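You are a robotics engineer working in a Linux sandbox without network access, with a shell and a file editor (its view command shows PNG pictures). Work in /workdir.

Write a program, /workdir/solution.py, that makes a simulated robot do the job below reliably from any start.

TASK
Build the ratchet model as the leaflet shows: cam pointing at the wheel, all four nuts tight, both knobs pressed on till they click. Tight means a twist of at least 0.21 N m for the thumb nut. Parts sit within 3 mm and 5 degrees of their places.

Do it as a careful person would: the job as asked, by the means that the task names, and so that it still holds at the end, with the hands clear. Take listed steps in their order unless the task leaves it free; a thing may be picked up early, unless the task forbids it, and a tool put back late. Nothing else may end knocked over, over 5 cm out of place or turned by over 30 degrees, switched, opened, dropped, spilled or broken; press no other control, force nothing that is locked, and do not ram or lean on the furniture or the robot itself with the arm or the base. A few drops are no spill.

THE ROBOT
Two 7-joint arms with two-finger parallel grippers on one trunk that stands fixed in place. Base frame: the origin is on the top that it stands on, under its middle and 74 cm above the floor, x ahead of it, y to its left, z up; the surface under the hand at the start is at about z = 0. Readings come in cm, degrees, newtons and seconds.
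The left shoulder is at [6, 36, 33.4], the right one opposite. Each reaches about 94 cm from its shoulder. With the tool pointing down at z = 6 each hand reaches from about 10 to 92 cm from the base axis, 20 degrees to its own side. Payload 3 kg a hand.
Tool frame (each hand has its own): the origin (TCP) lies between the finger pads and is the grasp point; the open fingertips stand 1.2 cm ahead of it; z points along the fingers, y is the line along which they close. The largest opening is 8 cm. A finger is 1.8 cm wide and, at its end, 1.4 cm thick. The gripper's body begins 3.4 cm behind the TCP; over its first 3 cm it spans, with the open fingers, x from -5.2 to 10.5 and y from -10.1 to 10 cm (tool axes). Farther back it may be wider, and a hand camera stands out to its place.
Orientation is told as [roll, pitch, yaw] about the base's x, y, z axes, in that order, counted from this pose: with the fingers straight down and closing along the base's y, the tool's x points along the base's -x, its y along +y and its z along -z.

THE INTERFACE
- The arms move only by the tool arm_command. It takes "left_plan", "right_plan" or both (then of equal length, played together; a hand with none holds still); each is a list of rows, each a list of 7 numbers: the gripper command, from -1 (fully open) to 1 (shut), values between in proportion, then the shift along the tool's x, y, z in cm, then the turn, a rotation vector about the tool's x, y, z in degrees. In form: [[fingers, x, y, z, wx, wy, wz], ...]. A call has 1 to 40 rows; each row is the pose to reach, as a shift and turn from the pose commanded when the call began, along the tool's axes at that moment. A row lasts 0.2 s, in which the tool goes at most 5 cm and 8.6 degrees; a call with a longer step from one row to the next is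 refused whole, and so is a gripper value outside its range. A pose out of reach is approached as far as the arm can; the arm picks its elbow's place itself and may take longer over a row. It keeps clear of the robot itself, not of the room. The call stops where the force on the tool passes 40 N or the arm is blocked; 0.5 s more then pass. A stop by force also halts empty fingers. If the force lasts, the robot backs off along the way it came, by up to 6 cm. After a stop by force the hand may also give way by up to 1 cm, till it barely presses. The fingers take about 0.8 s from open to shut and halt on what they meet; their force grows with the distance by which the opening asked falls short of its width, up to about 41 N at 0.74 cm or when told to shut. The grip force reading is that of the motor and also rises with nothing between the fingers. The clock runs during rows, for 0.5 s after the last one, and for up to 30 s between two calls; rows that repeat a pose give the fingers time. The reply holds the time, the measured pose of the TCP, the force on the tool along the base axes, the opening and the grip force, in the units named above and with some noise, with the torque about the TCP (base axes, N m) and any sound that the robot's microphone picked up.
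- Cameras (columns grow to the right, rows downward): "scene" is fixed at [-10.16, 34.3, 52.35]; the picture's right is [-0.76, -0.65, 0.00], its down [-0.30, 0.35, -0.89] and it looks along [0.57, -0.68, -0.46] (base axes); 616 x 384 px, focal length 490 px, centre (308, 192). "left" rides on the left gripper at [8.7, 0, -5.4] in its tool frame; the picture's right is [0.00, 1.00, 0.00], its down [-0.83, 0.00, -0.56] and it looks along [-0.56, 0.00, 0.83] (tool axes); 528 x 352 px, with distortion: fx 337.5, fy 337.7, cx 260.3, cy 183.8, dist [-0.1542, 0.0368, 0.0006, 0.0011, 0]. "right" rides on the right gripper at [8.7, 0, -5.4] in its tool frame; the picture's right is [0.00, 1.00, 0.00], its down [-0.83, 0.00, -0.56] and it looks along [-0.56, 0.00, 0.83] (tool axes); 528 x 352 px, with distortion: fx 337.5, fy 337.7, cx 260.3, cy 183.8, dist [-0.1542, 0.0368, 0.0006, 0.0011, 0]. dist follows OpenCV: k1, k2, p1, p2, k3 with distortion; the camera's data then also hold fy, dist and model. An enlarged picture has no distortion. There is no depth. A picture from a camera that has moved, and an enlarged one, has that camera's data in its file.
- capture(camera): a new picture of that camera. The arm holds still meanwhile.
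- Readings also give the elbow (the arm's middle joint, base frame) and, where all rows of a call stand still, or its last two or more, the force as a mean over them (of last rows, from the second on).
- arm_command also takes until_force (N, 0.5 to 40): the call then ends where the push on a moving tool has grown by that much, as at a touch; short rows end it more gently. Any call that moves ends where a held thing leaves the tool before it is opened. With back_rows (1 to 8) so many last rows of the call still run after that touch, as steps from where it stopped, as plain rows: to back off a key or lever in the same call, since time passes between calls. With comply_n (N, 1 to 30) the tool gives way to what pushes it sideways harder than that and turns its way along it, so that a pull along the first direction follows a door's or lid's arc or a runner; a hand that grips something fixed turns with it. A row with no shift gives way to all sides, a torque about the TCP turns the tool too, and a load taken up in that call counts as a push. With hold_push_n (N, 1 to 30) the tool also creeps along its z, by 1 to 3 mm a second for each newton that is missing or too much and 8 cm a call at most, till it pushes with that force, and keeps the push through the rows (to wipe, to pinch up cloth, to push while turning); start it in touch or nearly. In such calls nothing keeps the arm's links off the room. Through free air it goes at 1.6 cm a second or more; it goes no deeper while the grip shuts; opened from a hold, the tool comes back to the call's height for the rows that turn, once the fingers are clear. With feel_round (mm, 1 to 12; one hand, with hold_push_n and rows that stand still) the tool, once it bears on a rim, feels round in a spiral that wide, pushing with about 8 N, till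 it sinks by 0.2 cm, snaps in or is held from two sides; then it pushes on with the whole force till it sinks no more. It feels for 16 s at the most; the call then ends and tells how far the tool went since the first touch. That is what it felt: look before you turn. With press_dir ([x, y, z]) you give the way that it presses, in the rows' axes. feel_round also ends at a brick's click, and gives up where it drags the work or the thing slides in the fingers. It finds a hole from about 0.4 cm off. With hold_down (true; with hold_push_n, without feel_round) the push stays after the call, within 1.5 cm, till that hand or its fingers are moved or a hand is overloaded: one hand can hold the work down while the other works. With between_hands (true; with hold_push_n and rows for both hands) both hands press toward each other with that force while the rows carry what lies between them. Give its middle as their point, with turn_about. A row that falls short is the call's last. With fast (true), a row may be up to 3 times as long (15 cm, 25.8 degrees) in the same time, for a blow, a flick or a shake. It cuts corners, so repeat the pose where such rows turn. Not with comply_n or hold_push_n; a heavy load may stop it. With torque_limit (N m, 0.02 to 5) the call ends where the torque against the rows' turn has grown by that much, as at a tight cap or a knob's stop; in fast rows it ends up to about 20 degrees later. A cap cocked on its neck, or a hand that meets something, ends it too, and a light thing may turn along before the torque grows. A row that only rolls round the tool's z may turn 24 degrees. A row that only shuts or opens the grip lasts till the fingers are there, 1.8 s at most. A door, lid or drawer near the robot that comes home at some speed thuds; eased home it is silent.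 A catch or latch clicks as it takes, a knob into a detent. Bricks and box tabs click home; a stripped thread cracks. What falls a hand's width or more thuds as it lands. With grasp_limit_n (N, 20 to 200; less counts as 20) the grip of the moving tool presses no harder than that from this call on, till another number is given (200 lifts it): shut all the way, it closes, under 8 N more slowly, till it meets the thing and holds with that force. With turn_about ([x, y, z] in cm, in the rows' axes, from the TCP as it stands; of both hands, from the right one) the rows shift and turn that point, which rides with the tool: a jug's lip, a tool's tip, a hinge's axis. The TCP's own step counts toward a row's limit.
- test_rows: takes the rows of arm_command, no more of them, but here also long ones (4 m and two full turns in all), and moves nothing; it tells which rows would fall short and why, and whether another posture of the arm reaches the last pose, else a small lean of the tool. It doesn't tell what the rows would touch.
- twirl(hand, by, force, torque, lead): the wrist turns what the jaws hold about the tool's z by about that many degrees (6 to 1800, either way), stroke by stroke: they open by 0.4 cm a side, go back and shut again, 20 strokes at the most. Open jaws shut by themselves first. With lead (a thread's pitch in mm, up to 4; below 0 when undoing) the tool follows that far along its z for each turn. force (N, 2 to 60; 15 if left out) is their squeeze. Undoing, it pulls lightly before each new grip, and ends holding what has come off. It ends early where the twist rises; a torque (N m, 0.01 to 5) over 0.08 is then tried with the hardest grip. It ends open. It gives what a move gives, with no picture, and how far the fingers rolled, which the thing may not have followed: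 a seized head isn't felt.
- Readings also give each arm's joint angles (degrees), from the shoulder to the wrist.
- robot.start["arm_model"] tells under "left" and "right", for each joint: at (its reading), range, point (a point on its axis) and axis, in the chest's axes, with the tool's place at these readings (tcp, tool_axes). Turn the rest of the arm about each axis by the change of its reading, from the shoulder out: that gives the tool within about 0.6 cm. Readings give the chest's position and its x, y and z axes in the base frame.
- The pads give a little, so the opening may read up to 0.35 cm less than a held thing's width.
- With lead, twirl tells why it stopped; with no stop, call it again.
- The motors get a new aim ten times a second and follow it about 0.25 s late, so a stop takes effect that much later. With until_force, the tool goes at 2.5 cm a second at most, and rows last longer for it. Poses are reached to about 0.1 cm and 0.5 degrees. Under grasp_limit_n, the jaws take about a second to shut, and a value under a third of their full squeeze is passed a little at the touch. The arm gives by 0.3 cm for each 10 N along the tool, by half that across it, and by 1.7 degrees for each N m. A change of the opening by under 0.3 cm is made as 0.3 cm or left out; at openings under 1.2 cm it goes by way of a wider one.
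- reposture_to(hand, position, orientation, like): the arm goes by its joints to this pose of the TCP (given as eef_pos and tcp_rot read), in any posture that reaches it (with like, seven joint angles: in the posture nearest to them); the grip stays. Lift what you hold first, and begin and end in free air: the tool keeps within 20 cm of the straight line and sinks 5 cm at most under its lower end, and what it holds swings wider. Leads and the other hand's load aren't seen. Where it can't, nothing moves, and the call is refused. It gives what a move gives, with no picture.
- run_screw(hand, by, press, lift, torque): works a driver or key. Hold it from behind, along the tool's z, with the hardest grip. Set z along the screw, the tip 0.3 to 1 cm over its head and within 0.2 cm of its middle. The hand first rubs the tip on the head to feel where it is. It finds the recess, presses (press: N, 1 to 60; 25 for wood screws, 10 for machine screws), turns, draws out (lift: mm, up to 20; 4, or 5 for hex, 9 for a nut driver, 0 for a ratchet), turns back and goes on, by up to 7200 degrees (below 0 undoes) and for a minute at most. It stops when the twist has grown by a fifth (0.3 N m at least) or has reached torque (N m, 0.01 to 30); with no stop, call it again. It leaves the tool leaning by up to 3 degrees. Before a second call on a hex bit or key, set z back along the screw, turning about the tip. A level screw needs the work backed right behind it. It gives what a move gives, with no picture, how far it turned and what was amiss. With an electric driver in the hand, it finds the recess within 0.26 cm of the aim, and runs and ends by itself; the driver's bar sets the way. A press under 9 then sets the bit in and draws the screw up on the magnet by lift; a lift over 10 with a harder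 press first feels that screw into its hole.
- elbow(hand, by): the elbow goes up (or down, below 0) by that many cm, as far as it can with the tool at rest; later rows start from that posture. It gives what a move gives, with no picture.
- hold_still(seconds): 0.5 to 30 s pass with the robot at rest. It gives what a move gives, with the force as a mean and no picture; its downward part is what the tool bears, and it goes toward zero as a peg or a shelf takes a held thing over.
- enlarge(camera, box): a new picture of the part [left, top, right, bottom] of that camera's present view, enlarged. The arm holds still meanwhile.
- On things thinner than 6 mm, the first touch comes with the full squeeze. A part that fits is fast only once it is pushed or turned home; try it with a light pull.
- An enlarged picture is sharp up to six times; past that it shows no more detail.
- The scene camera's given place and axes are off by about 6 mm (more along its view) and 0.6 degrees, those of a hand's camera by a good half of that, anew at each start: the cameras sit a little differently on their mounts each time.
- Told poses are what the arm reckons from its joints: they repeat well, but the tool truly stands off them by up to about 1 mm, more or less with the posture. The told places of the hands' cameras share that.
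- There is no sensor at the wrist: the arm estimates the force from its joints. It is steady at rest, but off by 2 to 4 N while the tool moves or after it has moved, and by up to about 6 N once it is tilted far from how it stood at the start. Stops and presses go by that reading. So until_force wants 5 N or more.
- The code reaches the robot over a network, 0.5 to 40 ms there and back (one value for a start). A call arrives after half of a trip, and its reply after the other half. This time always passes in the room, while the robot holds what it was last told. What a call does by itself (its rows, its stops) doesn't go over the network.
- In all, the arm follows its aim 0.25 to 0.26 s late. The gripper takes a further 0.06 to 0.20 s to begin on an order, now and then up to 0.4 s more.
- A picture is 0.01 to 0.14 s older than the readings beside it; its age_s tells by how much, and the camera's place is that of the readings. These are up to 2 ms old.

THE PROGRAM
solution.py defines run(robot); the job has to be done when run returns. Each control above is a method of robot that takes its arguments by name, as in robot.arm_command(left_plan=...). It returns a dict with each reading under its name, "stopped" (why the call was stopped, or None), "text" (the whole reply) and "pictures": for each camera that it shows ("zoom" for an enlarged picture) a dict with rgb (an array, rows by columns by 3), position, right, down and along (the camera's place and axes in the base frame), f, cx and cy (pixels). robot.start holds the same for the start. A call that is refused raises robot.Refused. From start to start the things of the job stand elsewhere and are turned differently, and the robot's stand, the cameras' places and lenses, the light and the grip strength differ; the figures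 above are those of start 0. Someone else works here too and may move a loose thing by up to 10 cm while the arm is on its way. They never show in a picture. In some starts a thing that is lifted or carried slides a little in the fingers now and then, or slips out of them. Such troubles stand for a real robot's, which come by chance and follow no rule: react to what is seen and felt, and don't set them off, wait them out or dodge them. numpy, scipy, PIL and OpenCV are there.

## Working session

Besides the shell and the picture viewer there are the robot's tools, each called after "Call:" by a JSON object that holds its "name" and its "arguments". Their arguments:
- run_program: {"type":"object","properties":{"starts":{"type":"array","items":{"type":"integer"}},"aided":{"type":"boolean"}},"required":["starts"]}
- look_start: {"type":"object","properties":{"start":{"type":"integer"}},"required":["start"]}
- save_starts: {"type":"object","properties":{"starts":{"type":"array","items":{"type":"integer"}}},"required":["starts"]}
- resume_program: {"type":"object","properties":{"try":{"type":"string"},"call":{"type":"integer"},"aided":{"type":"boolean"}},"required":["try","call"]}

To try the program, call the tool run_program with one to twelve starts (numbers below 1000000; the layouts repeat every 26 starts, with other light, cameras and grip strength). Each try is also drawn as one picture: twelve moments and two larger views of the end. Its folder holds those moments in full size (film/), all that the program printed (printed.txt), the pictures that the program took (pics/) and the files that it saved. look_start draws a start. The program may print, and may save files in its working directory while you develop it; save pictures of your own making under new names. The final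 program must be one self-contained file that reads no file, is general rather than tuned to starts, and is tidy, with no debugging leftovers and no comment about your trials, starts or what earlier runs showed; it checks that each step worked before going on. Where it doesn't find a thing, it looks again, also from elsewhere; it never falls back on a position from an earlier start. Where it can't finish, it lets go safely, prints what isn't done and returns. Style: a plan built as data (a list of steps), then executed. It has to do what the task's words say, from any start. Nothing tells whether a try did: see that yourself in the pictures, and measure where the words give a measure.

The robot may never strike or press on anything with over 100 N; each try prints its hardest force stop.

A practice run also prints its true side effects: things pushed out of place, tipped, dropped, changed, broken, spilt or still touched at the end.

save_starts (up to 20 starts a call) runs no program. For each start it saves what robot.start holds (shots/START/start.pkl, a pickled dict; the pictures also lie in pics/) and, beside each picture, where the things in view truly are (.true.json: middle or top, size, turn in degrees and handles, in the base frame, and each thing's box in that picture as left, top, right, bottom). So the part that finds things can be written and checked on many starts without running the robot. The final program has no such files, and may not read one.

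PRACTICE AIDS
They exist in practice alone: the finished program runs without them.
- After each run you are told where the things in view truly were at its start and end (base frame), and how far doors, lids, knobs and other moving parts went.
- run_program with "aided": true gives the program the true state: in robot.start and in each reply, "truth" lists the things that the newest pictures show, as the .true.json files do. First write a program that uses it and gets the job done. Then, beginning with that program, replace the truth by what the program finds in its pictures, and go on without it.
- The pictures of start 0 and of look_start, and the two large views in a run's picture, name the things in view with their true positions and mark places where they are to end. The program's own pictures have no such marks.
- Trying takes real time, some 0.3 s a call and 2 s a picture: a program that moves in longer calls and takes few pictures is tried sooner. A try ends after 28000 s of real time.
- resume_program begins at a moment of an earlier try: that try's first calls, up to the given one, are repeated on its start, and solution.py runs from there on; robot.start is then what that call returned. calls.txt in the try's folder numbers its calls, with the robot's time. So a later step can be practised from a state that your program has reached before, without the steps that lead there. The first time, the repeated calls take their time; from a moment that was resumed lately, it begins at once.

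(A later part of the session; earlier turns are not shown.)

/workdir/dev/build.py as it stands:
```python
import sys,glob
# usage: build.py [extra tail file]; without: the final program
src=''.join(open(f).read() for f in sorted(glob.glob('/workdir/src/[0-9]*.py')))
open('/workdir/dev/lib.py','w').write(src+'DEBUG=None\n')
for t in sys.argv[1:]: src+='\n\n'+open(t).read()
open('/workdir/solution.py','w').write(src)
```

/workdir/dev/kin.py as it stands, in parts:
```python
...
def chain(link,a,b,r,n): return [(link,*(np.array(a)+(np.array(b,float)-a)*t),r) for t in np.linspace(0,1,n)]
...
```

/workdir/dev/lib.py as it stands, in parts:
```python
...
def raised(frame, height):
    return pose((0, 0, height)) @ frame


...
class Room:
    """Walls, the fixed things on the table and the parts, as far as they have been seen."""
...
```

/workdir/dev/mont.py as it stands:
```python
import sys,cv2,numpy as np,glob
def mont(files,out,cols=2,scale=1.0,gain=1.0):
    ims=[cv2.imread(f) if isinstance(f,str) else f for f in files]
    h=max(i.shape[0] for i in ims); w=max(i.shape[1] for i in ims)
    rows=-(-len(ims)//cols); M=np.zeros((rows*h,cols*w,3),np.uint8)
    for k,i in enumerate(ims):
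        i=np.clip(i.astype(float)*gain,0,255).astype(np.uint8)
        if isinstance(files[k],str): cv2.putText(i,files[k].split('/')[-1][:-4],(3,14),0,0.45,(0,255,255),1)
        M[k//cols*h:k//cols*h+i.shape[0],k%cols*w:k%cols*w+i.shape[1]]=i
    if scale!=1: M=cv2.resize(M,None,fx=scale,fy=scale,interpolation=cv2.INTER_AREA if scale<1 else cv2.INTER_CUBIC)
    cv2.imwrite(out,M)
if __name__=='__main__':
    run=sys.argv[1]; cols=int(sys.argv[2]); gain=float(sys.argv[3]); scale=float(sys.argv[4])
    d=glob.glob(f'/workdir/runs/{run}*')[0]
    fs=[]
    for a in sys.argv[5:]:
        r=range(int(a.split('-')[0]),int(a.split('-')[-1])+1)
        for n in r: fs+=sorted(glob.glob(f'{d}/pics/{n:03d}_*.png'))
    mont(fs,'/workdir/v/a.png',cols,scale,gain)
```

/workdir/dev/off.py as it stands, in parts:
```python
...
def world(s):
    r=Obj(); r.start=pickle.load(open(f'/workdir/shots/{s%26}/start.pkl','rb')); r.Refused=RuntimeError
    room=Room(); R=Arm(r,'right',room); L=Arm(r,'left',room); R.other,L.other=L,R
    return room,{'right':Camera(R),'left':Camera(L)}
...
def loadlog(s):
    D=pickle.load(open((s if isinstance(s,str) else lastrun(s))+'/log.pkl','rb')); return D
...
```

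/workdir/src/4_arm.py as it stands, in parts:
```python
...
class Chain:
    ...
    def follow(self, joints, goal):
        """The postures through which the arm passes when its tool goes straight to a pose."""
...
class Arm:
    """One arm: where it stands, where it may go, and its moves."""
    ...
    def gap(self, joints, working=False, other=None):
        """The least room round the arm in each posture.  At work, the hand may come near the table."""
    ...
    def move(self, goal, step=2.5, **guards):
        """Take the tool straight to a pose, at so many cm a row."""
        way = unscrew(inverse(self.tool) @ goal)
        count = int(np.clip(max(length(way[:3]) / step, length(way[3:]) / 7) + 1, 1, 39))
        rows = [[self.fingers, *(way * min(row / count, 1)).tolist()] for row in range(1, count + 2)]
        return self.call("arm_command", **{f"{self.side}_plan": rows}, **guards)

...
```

View /workdir/v/a.png

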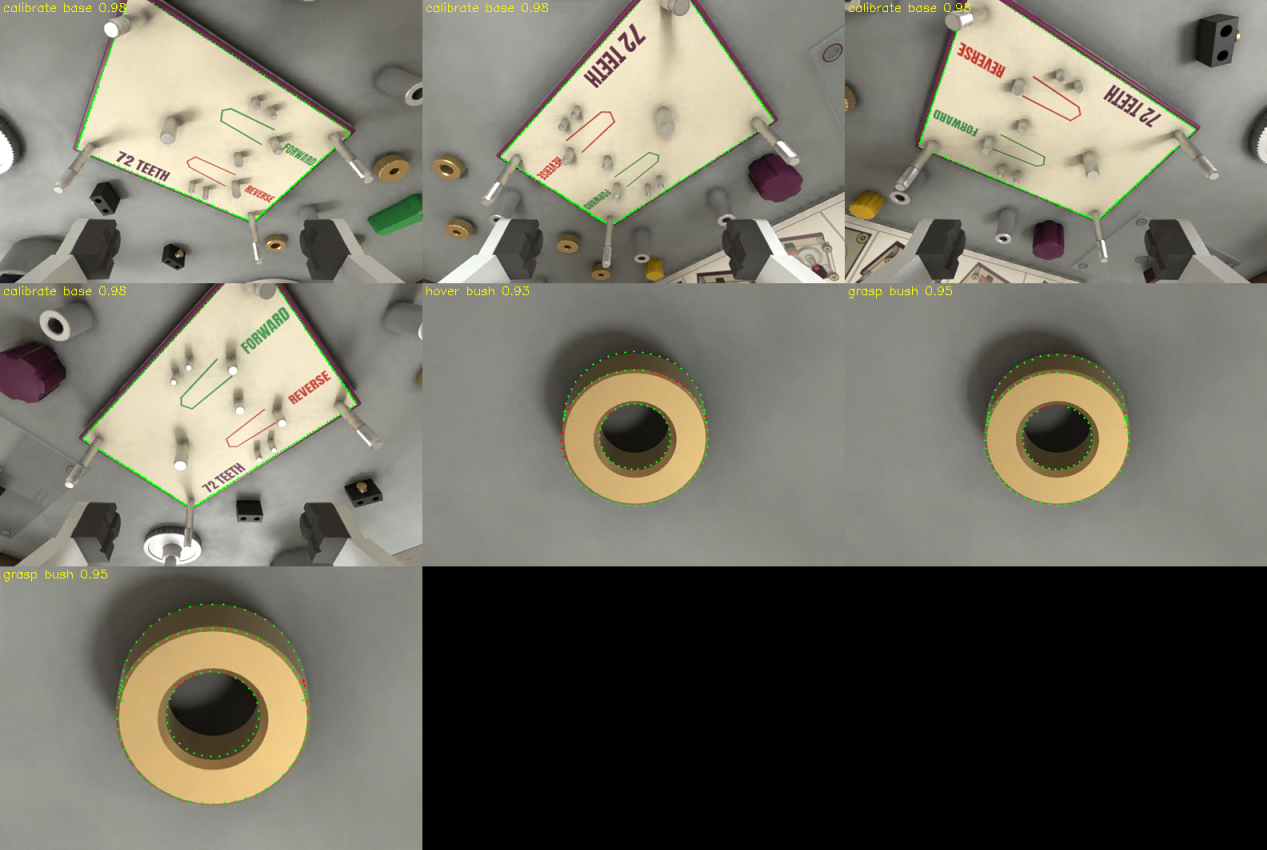

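```bash
cd /workdir && python3 - <<'E'
import sys; sys.path.insert(0,'/workdir/dev')
from off import *
D=loadlog(7); L=[l for l in D['log'] if l['tag']!='identify']
for v in L[2]['views']: print(v['tool'][:3,3],v['joints'],v['opening'])
room,cams=world(7); room.walls=D['walls']; A=cams['right'].arm
p=A.chain.follow(L[2]['views'][0]['joints'],raised(L[2]['views'][0]['tool'],-10.5)); print(p[::3]); print(A.gap(p,True,A.other.rest))
E
head -3 runs/013_start7/calls.txt; ls runs/013_start7 runs/013_start7/pics | head -20
```

```text
[ 20.   -26.12  12.18] [  27.5    0.7   24.5 -161.8  163.1  207.8 -158.9] 8.0
[ 19.91 -26.07  11.42] [  28.1    2.4   24.9 -162.   161.1  206.5 -155.7] 3.4
[[  27.5     0.7    24.5  -161.8   163.1   207.8  -158.9 ]
 [  30.71    7.21   24.66 -162.22  154.07  203.03 -146.21]
 [  38.66   13.27   20.39 -162.87  143.19  198.34 -131.29]
 [  51.96   18.77   10.72 -163.41  133.19  192.6  -117.2 ]
 [  63.48   22.83    1.52 -163.04  129.71  187.56 -111.06]]
[-4.7 -4.7 -4.7 -5.2 -5.2 -5.2 -5.2 -5.2 -5.2 -5.2 -5.2 -5.2 -5.2]
1 2.5 s reposture_to
2 4.9 s reposture_to
3 7.3 s reposture_to
runs/013_start7:
calls.txt
film
film.png
log.pkl
pics
printed.txt
solution.py
survey.pkl

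runs/013_start7/pics:
000_left.json
000_left.png
000_right.json
000_right.png
000_scene.json
000_scene.png
010_zoom.json
010_zoom.png
011_zoom.json
```

```bash
cd /workdir && cat > dev/tail_p.py <<'E'
def run(robot):
    import os
    print(os.getcwd(), os.path.exists('/workdir/dev/off.py'), list(robot.start)[:30])
    room=Room(); A=Arm(robot,'right',room)
    print(robot.test_rows(right_plan=[[-1,0,0,z,0,0,0] for z in range(1,11)])['text'][:700])
    r=A.move(raised(A.tool,-3)); print(r['text'][:900])
    r=A.move(raised(A.tool,-3)); print(r['text'][:500])
    print({k:v['range'] for k,v in enumerate(robot.start['arm_model']['right']['joints'])} if 'arm_model' in robot.start else None)
E
python3 dev/build.py dev/tail_p.py; python3 -c "
import pickle
d=pickle.load(open('shots/7/start.pkl','rb'))['arm_model']['right']
print([ (j['range']) for j in d['joints']] if 'joints' in d else d)"
```

```text
{'at': [-12.27, -40.18, 1.66, 159.09, 0.97, 61.19, -11.68], 'range': [[-164.0, 164.0], [-99.0, 99.0], [-164.0, 164.0], [6.0, 174.0], [-164.0, 164.0], [-33.0, 179.0], [-209.0, 119.0]], 'point': [[6.0, -36.0, 0.0], [6.0, -36.0, 0.0], [-13.92, -31.67, 24.15], [-7.72, -32.77, 29.47], [29.15, -40.16, 18.12], [29.15, -40.16, 18.12], [37.75, -41.95, 7.4]], 'axis': [[0.0, 0.0, 1.0], [0.2125, 0.9772, 0.0], [-0.6305, 0.1371, 0.764], [0.1909, 0.9814, -0.0186], [0.8575, -0.1759, -0.4835], [0.1989, 0.98, -0.0038], [-0.0025, -0.0034, -1.0]], 'slides': [False, False, False, False, False, False, False], 'tcp': [37.72, -41.98, -2.6], 'tool_axes': [[-1.0, -0.0036, 0.0025], [-0.0036, 1.0, -0.0034], [-0.0025, -0.0034, -1.0]]}
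```

Call:
{"name": "resume_program", "arguments": {"try": "013_start7", "call": 99}}

```text
start 7: the program crashed; ended at 81 s after 3 calls; force stops 0; side effects: none; picture: runs/014_start7/film.png
truly, at the start (base frame, cm): ratchet model base middle [30.5, -10.0, 3.7], turned -91.0 degrees; wide bronze bush middle [20.0, -26.0, 0.5], turned 1.0 degrees; toothed ratchet wheel middle [18.9, 9.6, 2.5], turned -116.0 degrees; green model pawl middle [32.1, -34.5, 1.1], turned -17.0 degrees; red model pawl middle [49.4, -37.2, 1.1], turned -95.0 degrees; yellow selector cam middle [27.6, 26.4, 2.9], turned -44.0 degrees; black spring block middle [17.6, -3.6, 1.1], turned -136.0 degrees; black spring block middle [11.6, -15.3, 1.1], turned 71.0 degrees; cover spacer middle [39.8, -40.1, 1.9], turned -46.0 degrees; cover spacer middle [42.2, -20.1, 1.9], turned -131.0 degrees; cover spacer middle [43.3, -9.1, 1.9], turned -157.0 degrees; cover spacer middle [26.8, -25.6, 1.9], turned -16.0 degrees; clear model cover middle [43.0, 14.5, 1.2], turned -94.0 degrees; thumb nut middle [43.9, -30.0, 0.8], turned -27.0 degrees; thumb nut middle [24.8, -34.6, 0.8], turned -146.0 degrees; thumb nut middle [36.3, -27.6, 0.8], turned 66.0 degrees
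truly, at the end (base frame, cm): ratchet model base middle [30.5, -10.0, 3.7], turned -91.0 degrees; wide bronze bush middle [20.0, -26.0, 0.5], turned 1.0 degrees; toothed ratchet wheel middle [18.9, 9.6, 2.5], turned -116.0 degrees; green model pawl middle [32.1, -34.5, 1.1], turned -17.0 degrees; red model pawl middle [49.4, -37.2, 1.1], turned -95.0 degrees; yellow selector cam middle [27.6, 26.4, 2.9], turned -44.0 degrees; black spring block middle [17.6, -3.6, 1.1], turned -136.0 degrees; black spring block middle [11.6, -15.3, 1.1], turned 71.0 degrees; cover spacer middle [43.3, -9.1, 1.9], turned -157.0 degrees; cover spacer middle [26.8, -25.6, 1.9], turned -16.0 degrees; clear model cover middle [43.0, 14.5, 1.2], turned -94.0 degrees; thumb nut middle [24.8, -34.6, 0.8], turned -146.0 degrees; thumb nut middle [36.3, -27.6, 0.8], turned 66.0 degrees; big purple knob middle [43.9, -3.2, 1.6], turned -62.0 degrees; small yellow knob middle [48.9, -23.8, 1.1], turned -65.0 degrees; model leaflet middle [62.4, -12.0, 13.3], turned -90.0 degrees
orce', 'left_joint angles', 'left_elbow', 'right_eef_pos', 'right_tcp_rot', 'right_ft_force', 'right_mean force', 'right_torque', 'right_grip_width', 'right_finger_force', 'right_joint angles', 'right_elbow', "right joints allow a turn about the tool's z of", 'chest position', 'chest axes', 'pictures', 'arm_model']
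right hand would fall short: row 1, 2, 3, 4, 5, 6, 7, 8, 9, 10 (row 1: the arm would meet the robot's body; short by 0.4 cm and 0.0 degrees; no clear posture reaches the last pose from here; it does with the tool turned by [-22.0, 20.0, -4.0] degrees about the base axes)
clock: 80.5
left_eef_pos: [16.47, 75.09, 56.38]
left_tcp_rot: [0.0, 0.2, 29.9]
left_ft_force: [-0.5, 0.9, -1.2]
left_torque: [-0.15, 0.03, 0.01]
left_grip_width: 8.0
left_finger_force: 0.1
left_joint angles: [-73.7, -24.9, -0.9, 109.9, -0.5, 95.2, -44.6]
left_elbow: [4.22, 30.5, 65.5]
right_eef_pos: [19.95, -26.08, 11.41]
right_tcp_rot: [0.1, 11.9, 91.6]
right_ft_force: [0.2, 1.0, 0.8]
right_torque: [0.08, -0.27, -0.02]
right_grip_width: 7.96
right_finger_force: 0.1
right_joint angles: [28.1, 2.5, 24.9, 161.9, 161.0, -26.5, -200.8]
right_elbow: [12.21, -28.81, 64.6]
right hand out of reach, approached as far as the arm can: row 1 (row 1: the arm would meet the robot's body; short by 0.7 cm and 0.0 degrees)
right joints allow a turn about the tool's z of: [150.0, 0.0]
chest position: [-0.01, 0.01, 33.4]
chest axes: [[1.0, 0.0, 0.0], [0.0, 1.0, 0.0], [0.0, 0.0, 1.0]]
clock: 81.2
left_eef_pos: [16.48, 75.09, 56.37]
left_tcp_rot: [0.0, 0.2, 29.9]
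left_ft_force: [-0.5, 0.9, -1.2]
left_torque: [-0.16, 0.03, 0.01]
left_grip_width: 8.0
left_finger_force: 0.1
left_joint angles: [-73.7, -24.9, -0.9, 109.9, -0.5, 95.2, -44.6]
left_elbow: [4.22, 30.5, 65.5]
right_eef_pos: [19.95, -26.08, 11.41]
right_tcp_rot: [0.1, 11.9, 91.6]
right_ft_force: [0.2, 1.0, 0.6]
right_torque: [0.08, -0.28, -0.02]
right_grip_width: 7.96
right_finger_force: 0.1
right_joint angles: [28.1, 2.
Traceback (most recent call last):
  File "solution.py", line 1322, in run
    print({k:v['range'] for k,v in enumerate(robot.start['arm_model']['right']['joints'])} if 'arm_model' in robot.start else None)
                                             ~~~~~~~~~~~~~~~~~~~~~~~~~~~~~~~~~^^^^^^^^^^
KeyError: 'joints'
```

```bash
cd /workdir; wc -l src/*.py dev/*.py; head -3 runs/014_start7/printed.txt; cat src/1_basics.py src/2_parts.py
```

```text
    76 src/1_basics.py
   117 src/2_parts.py
    72 src/3_room.py
   278 src/4_arm.py
   128 src/5_views.py
   199 src/6_fitting.py
   162 src/7_scene.py
   280 src/8_job.py
     6 dev/build.py
    58 dev/fit0.py
    65 dev/kin.py
  1313 dev/lib.py
    19 dev/mont.py
    54 dev/off.py
    66 dev/probe_lib.py
    17 dev/shape.py
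    23 dev/t.py
    25 dev/t_cal.py
    17 dev/t_fk.py
    25 dev/t_kin.py
     9 dev/tail_a.py
    11 dev/tail_log.py
     8 dev/tail_p.py
    26 dev/tail_survey.py
  3054 total
/workdir/runs/014_start7 True ['stopped', 'text', 'clock', 'left_eef_pos', 'left_tcp_rot', 'left_ft_force', 'left_mean force', 'left_torque', 'left_grip_width', 'left_finger_force', 'left_joint angles', 'left_elbow', 'right_eef_pos', 'right_tcp_rot', 'right_ft_force', 'right_mean force', 'right_torque', 'right_grip_width', 'right_finger_force', 'right_joint angles', 'right_elbow', "right joints allow a turn about the tool's z of", 'chest position', 'chest axes', 'pictures', 'arm_model']
right hand would fall short: row 1, 2, 3, 4, 5, 6, 7, 8, 9, 10 (row 1: the arm would meet the robot's body; short by 0.4 cm and 0.0 degrees; no clear posture reaches the last pose from here; it does with the tool turned by [-22.0, 20.0, -4.0] degrees about the base axes)
clock: 80.5
"""Build the ratchet model as its leaflet shows.

The hand cameras survey the table and measure every part against its drawing; the arms move on paths
checked against what was seen.  The job itself is the list PLAN near the end of the file.
Lengths are in cm, angles in degrees, forces in N; a pose is a 4 x 4 matrix in the base frame.
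"""
import itertools
from dataclasses import dataclass
from functools import cached_property

import cv2
import numpy as np
from scipy import ndimage
from scipy.spatial.transform import Rotation


class Trouble(Exception):
    """Something did not go as planned; the step may be tried again."""


# ---------------------------------------------------------------- poses

def pose(place=(0, 0, 0), axes=np.eye(3)):
    result = np.eye(4)
    result[:3, :3], result[:3, 3] = axes, place
    return result


def turn(axis, degrees):
    return Rotation.from_euler(axis, degrees, degrees=True).as_matrix()


def upright(x, y, z=0.0, yaw=0.0):
    return pose((x, y, z), turn("z", yaw))


def screw(vector):
    """The pose made of a shift and a rotation vector."""
    return pose(vector[:3], Rotation.from_rotvec(vector[3:], degrees=True).as_matrix())


def unscrew(frame):
    return np.r_[frame[:3, 3], Rotation.from_matrix(frame[:3, :3]).as_rotvec(degrees=True)]


def raised(frame, height):
    return pose((0, 0, height)) @ frame


def carry(frame, points):
    return np.asarray(points) @ frame[:3, :3].T + frame[:3, 3]


def yaw_of(frame):
    return np.degrees(np.arctan2(frame[1, 0], frame[0, 0]))


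def tilt_of(frame):
    return np.degrees(np.arccos(np.clip(frame[2, 2], -1, 1)))


def wrapped(degrees):
    return (degrees + 180) % 360 - 180


def length(vectors):
    return np.linalg.norm(vectors, axis=-1)


def apart(a, b):
    """How far two poses lie from each other on the table."""
    return length(a[:2, 3] - b[:2, 3])


inverse = np.linalg.inv
FINGERS_DOWN = np.diag([-1.0, 1.0, -1.0])


# ---------------------------------------------------------------- the drawings of the parts

@dataclass(frozen=True, eq=False)
class Prism:
    """An upright convex prism.  With low == high it is a flat figure, such as the rim of a bore."""
    outline: np.ndarray
    low: float
    high: float
    radius: float = 0.0    # of a cylinder
    chamfer: float = 0.0   # round a cylinder's top
    shade: int = 0         # +1: lighter than its surroundings, -1: darker, 0: either
    drawn: bool = True     # whether its edges are looked for in pictures
    own: bool = True       # whether it has the part's own colour
    clear: bool = False

    def corners(self, levels=None):
        return np.array([(*xy, z) for z in levels or (self.low, self.high) for xy in self.outline])


def disc(radius, low, high, x=0.0, y=0.0, **looks):
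    angles = np.linspace(0, 2 * np.pi, 20, endpoint=False)
    return Prism(np.c_[x + radius * np.cos(angles), y + radius * np.sin(angles)], low, high, radius, **looks)


def brick(half_x, half_y, low, high, x=0.0, y=0.0, **looks):
    return Prism(np.array([(1, 1), (-1, 1), (-1, -1), (1, -1)]) * (half_x, half_y) + (x, y), low, high, **looks)


def plate(corners, low, high, **looks):
    return Prism(cv2.convexHull(np.float32(corners))[:, 0].astype(float), low, high, **looks)


def bore(radius, height, x=0.0, y=0.0):
    return disc(radius, height, height, x, y, shade=-1, own=False)


@dataclass(frozen=True, eq=False)
class Kind:
    """A kind of part, drawn upright with the origin under its main axis."""
    name: str
    colour: str
    prisms: tuple
    width: float = 0.0      # between the fingers
    tips: float = 0.0       # height of the fingertips over the part's underside
    closing: tuple = ()     # yaws of the tool over the part, best first; none for a round part
    count: int = 1
    level: float = 0.0      # height at which the part shows best from above
    sign: tuple = ()        # a colour and the points that have it: tells the part from itself turned round

    @property
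    def height(self):
        return max(prism.high for prism in self.prisms)

    @property
    def middle(self):
        corners = np.vstack([prism.outline for prism in self.prisms if prism.own])
        return np.r_[(corners.min(0) + corners.max(0)) / 2, self.level]

    @property
    def reach(self):
        return max(length(prism.outline).max() for prism in self.prisms if prism.own)


FACE = 1.5
MAIN_POST, CAM_PIN = (-3.8, 0.0), (3.0, 0.0)
PAWL_PINS = [(4.8, 3.0), (4.8, -3.0)]
BLOCK_PINS = [(x, y) for y in (5.2, -5.2) for x in (1.0, 2.6)]
STUDS = [(9.0, 6.0), (9.0, -6.0), (-9.0, -6.0), (-9.0, 6.0)]


def pawl(name, colour, side):
    lever = [(-0.6, 0.8), (-0.6, -0.8), (-5.0, 0.57), (-5.0, -0.57), (-5.38, 0.15 * side)]
    return Kind(name, colour, (disc(0.98, 0, 2.18), plate(lever, 0, 2.18), bore(0.44, 2.13)),
                width=2.0, tips=0.7, closing=(0, 180), level=1.2)


def post(radius, height, place):
    return disc(radius, FACE, FACE + height, *place, drawn=False, own=False)


BASE = Kind("base", "cream", (
    brick(10.5, 7.5, 0, FACE, drawn=False, own=False), brick(10.1, 7.1, FACE, FACE, shade=1),
    post(0.6, 2.8, MAIN_POST), post(0.4, 1.5, CAM_PIN), *(post(0.4, 1.9, pin) for pin in PAWL_PINS),
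    *(post(0.3, 1.5, pin) for pin in BLOCK_PINS), *(post(0.4, 5.7, stud) for stud in STUDS)),
    closing=(0,), level=FACE, sign=("green", [(x, y, FACE) for x in np.arange(6.2, 9.6, 0.1) for y in (2.7, 3, 3.3)]))
BUSH = Kind("bush", "bronze", (disc(1.3, 0, 1.0), bore(0.63, 0.88)), width=2.6, tips=0.3, level=0.7)
WHEEL = Kind("wheel", "steel", (
    disc(4.08, 0, 1.2), disc(1.3, 1.2, 2.5), disc(0.8, 2.5, 5.0, chamfer=0.15), disc(3.47, 1.2, 1.2, own=False)),
    width=1.6, tips=3.0, level=1.2)
GREEN_PAWL, RED_PAWL = pawl("green pawl", "green", 1), pawl("red pawl", "red", -1)
CAM = Kind("cam", "yellow", (
    disc(1.29, 0, 2.14), plate([(-0.4, 1.24), (-0.4, -1.24), (-2.33, 0.27), (-2.33, -0.27)], 0, 2.14),
    disc(0.6, 2.14, 5.78, chamfer=0.14, own=False)), width=1.2, tips=3.2, closing=tuple(range(0, 360, 15)), level=1.2)
BLOCK = Kind("spring block", "black", (
    brick(1.48, 0.68, 0, 2.18), brick(0.45, 0.38, 0.65, 1.55, y=-1.07, drawn=False, own=False),
    bore(0.37, 2.18, x=0.8), bore(0.37, 2.18, x=-0.8)), width=3.0, tips=1.45, closing=(90, 270), count=2, level=1.2,
    sign=("bronze", [(x, y, 1.5) for x in (-0.2, 0, 0.2) for y in (-1.25, -1.35)]))
SPACER = Kind("spacer", "steel", (disc(0.88, 0, 3.76, chamfer=0.02), bore(0.44, 3.69)), width=1.8, tips=2.0, count=4, level=3.8)
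COVER = Kind("cover", "purple", (
    brick(10.3, 7.3, 0, 0.3, drawn=False, own=False, clear=True), brick(0.5, 2.5, 0.3, 2.3),
    *(disc(radius, 0.3, 0.3, *place, own=False) for radius, place in
      [(1.06, MAIN_POST), (0.86, CAM_PIN)] + [(0.62, stud) for stud in STUDS])),
    width=1.0, tips=0.7, closing=(90, 270), level=1.3)
NUT = Kind("thumb nut", "bronze", (disc(1.37, 0, 1.5), bore(0.42, 1.45)), width=2.8, tips=0.35, count=4, level=1.0)
YELLOW_KNOB = Kind("yellow knob", "yellow", (disc(1.26, 0, 2.2, chamfer=0.07),), width=2.6, tips=0.6, level=1.1)
PURPLE_KNOB = Kind("purple knob", "purple", (disc(1.96, 0, 3.16, chamfer=0.06),), width=4.0, tips=1.2, level=1.6)
KINDS = (BASE, GREEN_PAWL, RED_PAWL, CAM, YELLOW_KNOB, PURPLE_KNOB, COVER, BUSH, NUT, WHEEL, BLOCK, SPACER)


@dataclass(eq=False)
class Thing:
    kind: Kind
    frame: np.ndarray
    support: float = 0.0       # how well it matched when it was found
    seat: np.ndarray = None    # once built in: its pose on the base
```

```bash
cd /workdir; cat src/3_room.py src/4_arm.py
```

```text
# ---------------------------------------------------------------- what the arms must keep clear of

CORNER, CELL, CELLS = np.array([-10.0, -100.0]), 0.25, (360, 600)    # the map of the table
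TALLEST = 28.0      # nothing on the table is taken to be higher
WALL_TRIM = 2.2     # room left for rails and ledges on a wall


def balls_along(start, end, radius, count):
    return [(*point, radius) for point in np.linspace(start, end, count)]


MAST = np.array([(-0.3, -0.6, 0.5, 5.8)] + balls_along((-7, -0.8, 9.8), (7, -0.8, 9.8), 3.2, 6)
                + balls_along((-0.4, -0.6, 5), (-16, 0, 79), 2.3, 26))


def cell_of(points):
    return (np.asarray(points)[..., :2] - CORNER) / CELL


def at_cells(grid, points):
    cells = np.clip(np.rint(cell_of(points)).astype(int), 0, np.array(CELLS) - 1)
    return grid[cells[..., 0], cells[..., 1]]


def grown(grid, by):
    size = 2 * int(round(by / CELL)) + 1
    return cv2.dilate(grid, cv2.getStructuringElement(cv2.MORPH_ELLIPSE, (size, size)))


def fill(image, pixels, value):
    """Paint the convex hull of some pixels."""
    return cv2.fillConvexPoly(image, cv2.convexHull(np.int32(np.clip(pixels, -9999, 9999) * 16)), value, shift=4)


def outline_mask(thing, prism):
    """The cells of the map over which one prism of a thing stands, and the height of its top."""
    corners = carry(thing.frame, prism.corners())
    return fill(np.zeros(CELLS, np.uint8), cell_of(corners)[:, ::-1], 1), corners[:, 2].max()


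class Room:
    """Walls, the fixed things on the table and the parts, as far as they have been seen."""

    def __init__(self):
        self.walls = []    # (unit normal towards the robot, offset)
        self.fixtures = np.full(CELLS, TALLEST, np.float32)
        self.things = []
        self.update()

    def heights(self, without=()):
        grid = self.fixtures.copy()
        for thing in self.things:
            for prism in thing.kind.prisms if thing not in without else ():
                if prism.high > prism.low:
                    mask, top = outline_mask(thing, prism)
                    grid = np.maximum(grid, mask * np.float32(top))
        return grid

    def update(self, without=()):
        """Work out, in cubes of 1 cm, how far every point is from what stands on the table."""
        coarse = grown(self.heights(without), 0.5)[::4, ::4]
        self.distances = ndimage.distance_transform_edt(np.arange(45) > coarse[..., None] + 0.4)

    def to_table(self, points):
        index = np.concatenate([points[..., :2] - CORNER, points[..., 2:]], -1)
        inside = ndimage.map_coordinates(self.distances, np.moveaxis(index, -1, 0), order=1, mode="nearest")
        return inside + np.maximum(points[..., 2] - 44, 0) + np.minimum(points[..., 2], 0)

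    def to_walls(self, points):
        return np.min([points[..., :2] @ normal - offset for normal, offset in self.walls], axis=0)


# ---------------------------------------------------------------- the arms

LINKS = [(0, 33.3, 0), (0, 0, -90), (0, 31.6, 90), (8.25, 0, 90), (-8.25, 38.4, -90), (0, 0, 90), (8.8, 0, 90)]
JOINT_LOW = np.array([-164.0, -99.0, -164.0, -174.0, -164.0, 1.0, -164.0])
JOINT_HIGH = np.array([164.0, 99.0, 164.0, -6.0, 164.0, 213.0, 164.0])
JOINT_WEIGHT = np.array([1.0, 1.0, 0.8, 0.8, 0.5, 0.5, 0.25])
HAND = 8
LINK_BALLS = {    # balls that cover each link, in its own frame
    0: [(0, 0, 3, 7.5), (-7, 3, 3, 7.5), (-7, -3, 3, 7.5), (0, 0, 10, 6.2), (-6, 0, 8, 7)],
    1: balls_along((0, 0, -17), (0, -3, -6), 6.0, 3),
    2: balls_along((0, 0, -7), (0, 0, 7), 6.2, 3) + balls_along((0, -7, 4), (0, -19, 0), 6.0, 3),
    3: balls_along((0, 0, -10), (4, 3, -4), 5.8, 3),
    4: balls_along((0, 0, -6.5), (0, 0, 6.5), 5.9, 3) + balls_along((-4, 4, 3), (-8.25, 10, 0), 5.8, 2),
    5: balls_along((0, 0, -24), (0, 3, -19), 5.8, 2) + balls_along((0, 7, -15), (0, 9, -5), 3.6, 4)
    + balls_along((0, 8, 0), (0, 0, 0), 5.2, 3),
    6: balls_along((8.8, 3.5, 0), (8.8, -1, 0), 5.0, 2),
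    7: [(0, 0, 7, 4.7), (4.5, 4.5, 8.3, 3)],
    HAND: balls_along((0, -7.5, -6.6), (0, 7.5, -6.6), 3.5, 6) + balls_along((0, -4.8, -0.5), (0, 4.8, -0.5), 1.8, 3)
    + [(8.7, 0, -6.2, 2.5), (5, 0, -8.5, 2), (-3.8, 0, -6.4, 2.2)]}
BALL_LINK = np.array([link for link, balls in LINK_BALLS.items() for _ in balls])
BALLS = np.array([ball for balls in LINK_BALLS.values() for ball in balls], float)
OPEN = 8.0
FINGERTIP = 1.2
TRAVEL_GAP = 2.5


def link_step(index, angle):
    offset, rise, twist = LINKS[index]
    ca, sa = round(np.cos(np.radians(twist))), round(np.sin(np.radians(twist)))
    c, s = np.cos(np.radians(angle)), np.sin(np.radians(angle))
    step = np.zeros(np.shape(angle) + (4, 4))
    step[..., 0, 0], step[..., 0, 1], step[..., 0, 3], step[..., 3, 3] = c, -s, offset, 1
    step[..., 1, 0], step[..., 1, 1], step[..., 1, 2], step[..., 1, 3] = s * ca, c * ca, -sa, -sa * rise
    step[..., 2, 0], step[..., 2, 1], step[..., 2, 2], step[..., 2, 3] = s * sa, c * sa, ca, ca * rise
    return step


def hand_prisms(opening):
    """The fingers, the gripper's body and what is mounted on it, in the tool frame."""
    fingers = [brick(0.9, thick / 2, low, high, y=side * (opening + thick) / 2) for side in (1, -1)
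               for thick, low, high in ((1.5, -0.6, FINGERTIP), (2.1, -2.0, -0.6), (2.7, -3.4, -2.0))]
    return fingers + [brick(2.2, 10.2, -10, -3.4), brick(1.3, 1.6, -8.1, -4.7, x=-3.9),
                      brick(1.8, 1.8, -8.0, -4.6, x=8.7)]


def hand_points(opening):
    """Points all over the faces of the hand that look towards the work."""
    points = []
    for prism in hand_prisms(opening):
        xs, ys = (np.linspace(a, b, int((b - a) / 0.7) + 2) for a, b in zip(prism.outline[2], prism.outline[0]))
        points += itertools.product(xs, ys, [prism.high])
        points += itertools.product(xs[[0, -1]], ys[::2], [prism.low, (prism.low + prism.high) / 2])
    return np.array(points)


class Chain:
    """The kinematics of one arm.  Joint angles are counted as the links' table counts them."""

    def __init__(self, side):
        right = side == "right"
        self.signs = np.array([1, 1, 1, -1, 1, -1, 1] if right else [-1, 1, -1, -1, -1, -1, -1], float)
        self.zeros = np.array([0, 0, 0, 0, 0, 180, 45 if right else -45], float)
        self.foot = pose((6, -36 if right else 36, 0.1))
        self.flange = upright(0, 0, 20.7, 135 if right else -135)

    def frames(self, joints):
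        frames = [np.broadcast_to(self.foot, joints.shape[:-1] + (4, 4))]
        for index in range(7):
            frames.append(frames[-1] @ link_step(index, joints[..., index]))
        return np.stack(frames + [frames[-1] @ self.flange], -3)

    def tool(self, joints):
        return self.frames(joints)[..., HAND, :, :]

    def balls(self, joints, links=BALL_LINK, balls=BALLS):
        frames = np.take(self.frames(joints), links, -3)
        return (frames[..., :3, :3] @ balls[:, :3, None])[..., 0] + frames[..., :3, 3]

    def postures(self, tool):
        """All postures that reach a pose, sampled along the last joint."""
        q7 = np.arange(-162, 163, 3.0)
        wrist = inverse(self.foot) @ tool @ inverse(self.flange) @ inverse(link_step(6, q7))
        sx, sy, sz = (inverse(wrist) @ [0, 0, LINKS[0][1], 1])[:, :3].T
        jog, upper, fore = LINKS[3][0], LINKS[2][1], LINKS[4][1]
        a, b = np.hypot(jog, upper), np.hypot(jog, fore)
        with np.errstate(invalid="ignore"):
            q4 = (np.arccos((a * a + b * b - sx * sx - sy * sy - sz * sz) / (2 * a * b))
                  - np.pi - np.arctan(jog / upper) - np.arctan(jog / fore))
            across = jog - jog * np.cos(q4) - upper * np.sin(q4)
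            spread = np.arccos((jog * np.sin(q4) - upper * np.cos(q4) - fore) / np.hypot(sx, sy))
        found = []
        for bend, flip in itertools.product((1, -1), repeat=2):
            q6 = np.arctan2(sx, sy) + bend * spread
            q5 = np.arctan2(sz / across, (np.cos(q6) * sx - np.sin(q6) * sy) / across)
            middle = np.degrees([q4, q5, q6])
            middle[2] = (middle[2] + 70) % 360 - 70
            forearm = link_step(3, middle[0]) @ link_step(4, middle[1]) @ link_step(5, middle[2])
            axes = flip * wrist[:, :3, :3] @ forearm[:, :3, :3].transpose(0, 2, 1)
            shoulder = np.degrees([np.arctan2(axes[:, 1, 2], axes[:, 0, 2]),
                                   flip * np.arccos(np.clip(flip * axes[:, 2, 2], -1, 1)),
                                   np.arctan2(axes[:, 2, 1], -axes[:, 2, 0])])
            found.append(np.vstack([shoulder, middle, q7]).T)
        found = np.vstack(found)
        return found[joint_margin(found) >= 0]

    def follow(self, joints, goal):
        """The postures through which the arm passes when its tool goes straight to a pose."""
        start = self.tool(joints)
        way = unscrew(inverse(start) @ goal)
        count = int(max(length(way[:3]) / 1.0, length(way[3:]) / 4)) + 1
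        path = [joints]
        for share in list(np.arange(1, count + 1) / count) + [1]:
            frames = self.frames(path[-1])
            now, aim, axes = frames[HAND], start @ screw(way * share), frames[1:HAND, :3, 2]
            jacobian = np.c_[np.cross(axes, now[:3, 3] - frames[1:HAND, :3, 3]), axes].T
            error = np.r_[aim[:3, 3] - now[:3, 3], Rotation.from_matrix(aim[:3, :3] @ now[:3, :3].T).as_rotvec()]
            path.append(path[-1] + np.degrees(np.linalg.lstsq(jacobian, error, rcond=None)[0]))
        path = np.array(path)
        smooth = np.abs(np.diff(path, axis=0)).max() < 9 and np.abs(path[-1] - path[-2]).max() < 1
        return path if smooth and joint_margin(path).min() > min(1, joint_margin(joints)) - 0.01 else None


def joint_margin(joints):
    return np.minimum(joints - JOINT_LOW, JOINT_HIGH - joints).min(-1)


def ball_gaps(centres, radii, others, other_radii):
    """The least gap between two sets of balls, for each posture."""
    squares = ((centres ** 2).sum(-1)[..., None] + (others ** 2).sum(-1)[..., None, :]
               - 2 * centres @ np.swapaxes(others, -1, -2))
    return (np.sqrt(np.maximum(squares, 0)) - radii[:, None] - other_radii).min((-1, -2))


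class Arm:
    """One arm: where it stands, where it may go, and its moves."""

    def __init__(self, robot, side, room):
        self.robot, self.side, self.room, self.chain = robot, side, room, Chain(side)
        self.rest = np.array([0, -45, 0, -95, 0, 60, 45.0] if side == "right" else [75, -25, 0, -110, 0, 85, 0.0])
        self.other = None
        self.load, self.grip = None, None    # the thing in the fingers and its pose in the tool frame
        self.fingers = -1.0
        self.random = np.random.default_rng(0)
        self.read(robot.start)

    def read(self, reply):
        def reading(name):
            return np.array(reply[f"{self.side}_{name}"], float)
        self.tool = pose(reading("eef_pos"), turn("xyz", reading("tcp_rot")) @ FINGERS_DOWN)
        self.joints = reading("joint angles") * self.chain.signs + self.chain.zeros
        self.width, self.force = float(reading("grip_width")), reading("ft_force")
        if self.load:
            self.load.frame = self.tool @ self.grip
        return reply

    def gap(self, joints, working=False, other=None):
        """The least room round the arm in each posture.  At work, the hand may come near the table."""
        links, balls = BALL_LINK, BALLS
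        if self.load and not working:
            extra = np.array([(*carry(self.grip, (*xy, prism.low + 0.5)), 1.0) for prism in self.load.kind.prisms
                              for xy in prism.outline[::len(prism.outline) // 4]])
            links, balls = np.r_[links, [HAND] * len(extra)], np.vstack([balls, extra])
        centres, radii = self.chain.balls(joints, links, balls), balls[:, 3]
        height_on_link = np.where(links == 2, -balls[:, 1], 0)
        moving = (links > 2) | (height_on_link > 10)
        exposed = moving & ((links < HAND) | (not working))
        outer = (links > 5) | ((links == 5) & (balls[:, 2] > -10))
        other_balls = self.other.chain.balls(self.other.joints if other is None else other)

        def between(these, those):
            return ball_gaps(centres[..., these, :], radii[these], centres[..., those, :], radii[those])
        return np.min([
            (self.room.to_table(centres[..., exposed, :]) - radii[exposed]).min(-1),
            (self.room.to_walls(centres[..., exposed, :]) - radii[exposed]).min(-1) - WALL_TRIM,
            ball_gaps(centres[..., moving, :], radii[moving], MAST[:, :3], MAST[:, 3]),
            ball_gaps(centres[..., moving, :], radii[moving], other_balls, BALLS[:, 3]) - 1,
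            between(outer, links < 3), between(links == HAND, (links > 2) & (links < 6)) + 1.5], axis=0)

    def awkwardness(self, joints, gaps):
        """Low for postures that are plain, roomy, away from the joints' ends and near the present one."""
        return (0.05 * np.abs(joints - self.joints) @ JOINT_WEIGHT + 0.1 * np.abs(joints[..., 2])
                + 0.05 * np.abs(joints[..., 4]) + 2 * np.maximum(10 - joint_margin(joints), 0)
                + np.maximum(joints[..., 3] + 45, 0) + 8 * np.maximum(4 - gaps, 0))

    def route(self, goal):
        """A free path of straight legs in joint space: direct, or by two trees grown towards each other."""
        ends = np.array([self.joints, goal])
        end_gaps = self.gap(ends) - 0.3

        def span(a, b):
            return length((a - b) * JOINT_WEIGHT)

        def free(a, b):
            steps = np.linspace(a, b, int(span(a, b) / 2) + 2)
            needed = np.minimum(TRAVEL_GAP, (end_gaps + 0.05 * span(steps[:, None], ends)).min(1))
            return (self.gap(steps) >= needed).all()

        if free(*ends):
            return [goal]
        trees = [[[ends[0]]], [[ends[1]]]]    # each tree is the list of its paths from the root
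        for attempt in range(1500):
            tree, other = trees[attempt % 2], trees[1 - attempt % 2]
            share = self.random.random()
            aim = share * ends[0] + (1 - share) * ends[1] + self.random.normal(0, 20 + attempt / 10, 7)
            aim = np.clip(aim, JOINT_LOW + 5, JOINT_HIGH - 5)
            near = min(tree, key=lambda path: span(path[-1], aim))
            aim = near[-1] + (aim - near[-1]) * min(1, self.random.uniform(10, 60) / span(aim, near[-1]))
            if not free(near[-1], aim):
                continue
            tree.append(near + [aim])
            facing = min(other, key=lambda path: span(path[-1], aim))
            if free(aim, facing[-1]):
                path = (tree[-1] + facing[::-1])[::-1 if attempt % 2 else 1]
                legs = [0]
                while legs[-1] < len(path) - 1:
                    legs.append(next((k for k in range(len(path) - 1, legs[-1] + 1, -1)
                                      if free(path[legs[-1]], path[k])), legs[-1] + 1))
                return [path[k] for k in legs[1:]]
        raise Trouble("no free path")

    def pieces(self, start, end):
        """Cut a leg into pieces on each of which the tool stays near a straight line."""
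        places = self.chain.tool(np.linspace(start, end, 9))[:, :3, 3]
        bulge = length(places - np.linspace(places[0], places[-1], 9)).max()
        if bulge < 12 and places[:, 2].min() > places[[0, -1], 2].min() - 3:
            return [end]
        middle = (start + end) / 2
        return self.pieces(start, middle) + self.pieces(middle, end)

    def travel(self, goal):
        """Go through free air to a posture."""
        if np.abs(goal - self.joints).max() < 1:
            return
        legs = [self.joints] + self.route(goal)
        for joints in [piece for leg in zip(legs, legs[1:]) for piece in self.pieces(*leg)]:
            tool = self.chain.tool(joints)
            angles = Rotation.from_matrix(tool[:3, :3] @ FINGERS_DOWN).as_euler("xyz", degrees=True)
            like = (joints - self.chain.zeros) * self.chain.signs
            reply = self.call("reposture_to", hand=self.side, position=tool[:3, 3].tolist(),
                              orientation=angles.tolist(), like=like.tolist())
            if reply["stopped"]:
                raise Trouble(f"the {self.side} arm was stopped on its way: {reply['stopped']}")

    def go(self, tools):
        """Go through free air to whichever of some tool poses suits the arm best."""
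        joints = np.vstack([self.chain.postures(tool) for tool in tools])
        gaps = self.gap(joints) if len(joints) else np.zeros(0)
        joints, gaps = joints[gaps > TRAVEL_GAP], gaps[gaps > TRAVEL_GAP]
        trouble = Trouble("out of reach")
        for best in np.argsort(self.awkwardness(joints, gaps))[:60:20]:
            try:
                self.travel(joints[best])
                return self.settle()
            except Trouble as refusal:
                trouble = refusal
        raise trouble

    def call(self, control, **arguments):
        try:
            return self.read(getattr(self.robot, control)(**arguments))
        except self.robot.Refused as refusal:
            raise Trouble(f"{control} was refused: {refusal}") from refusal

    def move(self, goal, step=2.5, **guards):
        """Take the tool straight to a pose, at so many cm a row."""
        way = unscrew(inverse(self.tool) @ goal)
        count = int(np.clip(max(length(way[:3]) / step, length(way[3:]) / 7) + 1, 1, 39))
        rows = [[self.fingers, *(way * min(row / count, 1)).tolist()] for row in range(1, count + 2)]
        return self.call("arm_command", **{f"{self.side}_plan": rows}, **guards)

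    def set_fingers(self, opening, **guards):
        self.fingers = float(1 - 2 * np.clip(opening / OPEN, 0, 1))
        return self.call("arm_command", **{f"{self.side}_plan": [[self.fingers] + [0.0] * 6] * 2}, **guards)

    def settle(self):
        return self.call("hold_still", seconds=0.5)
```

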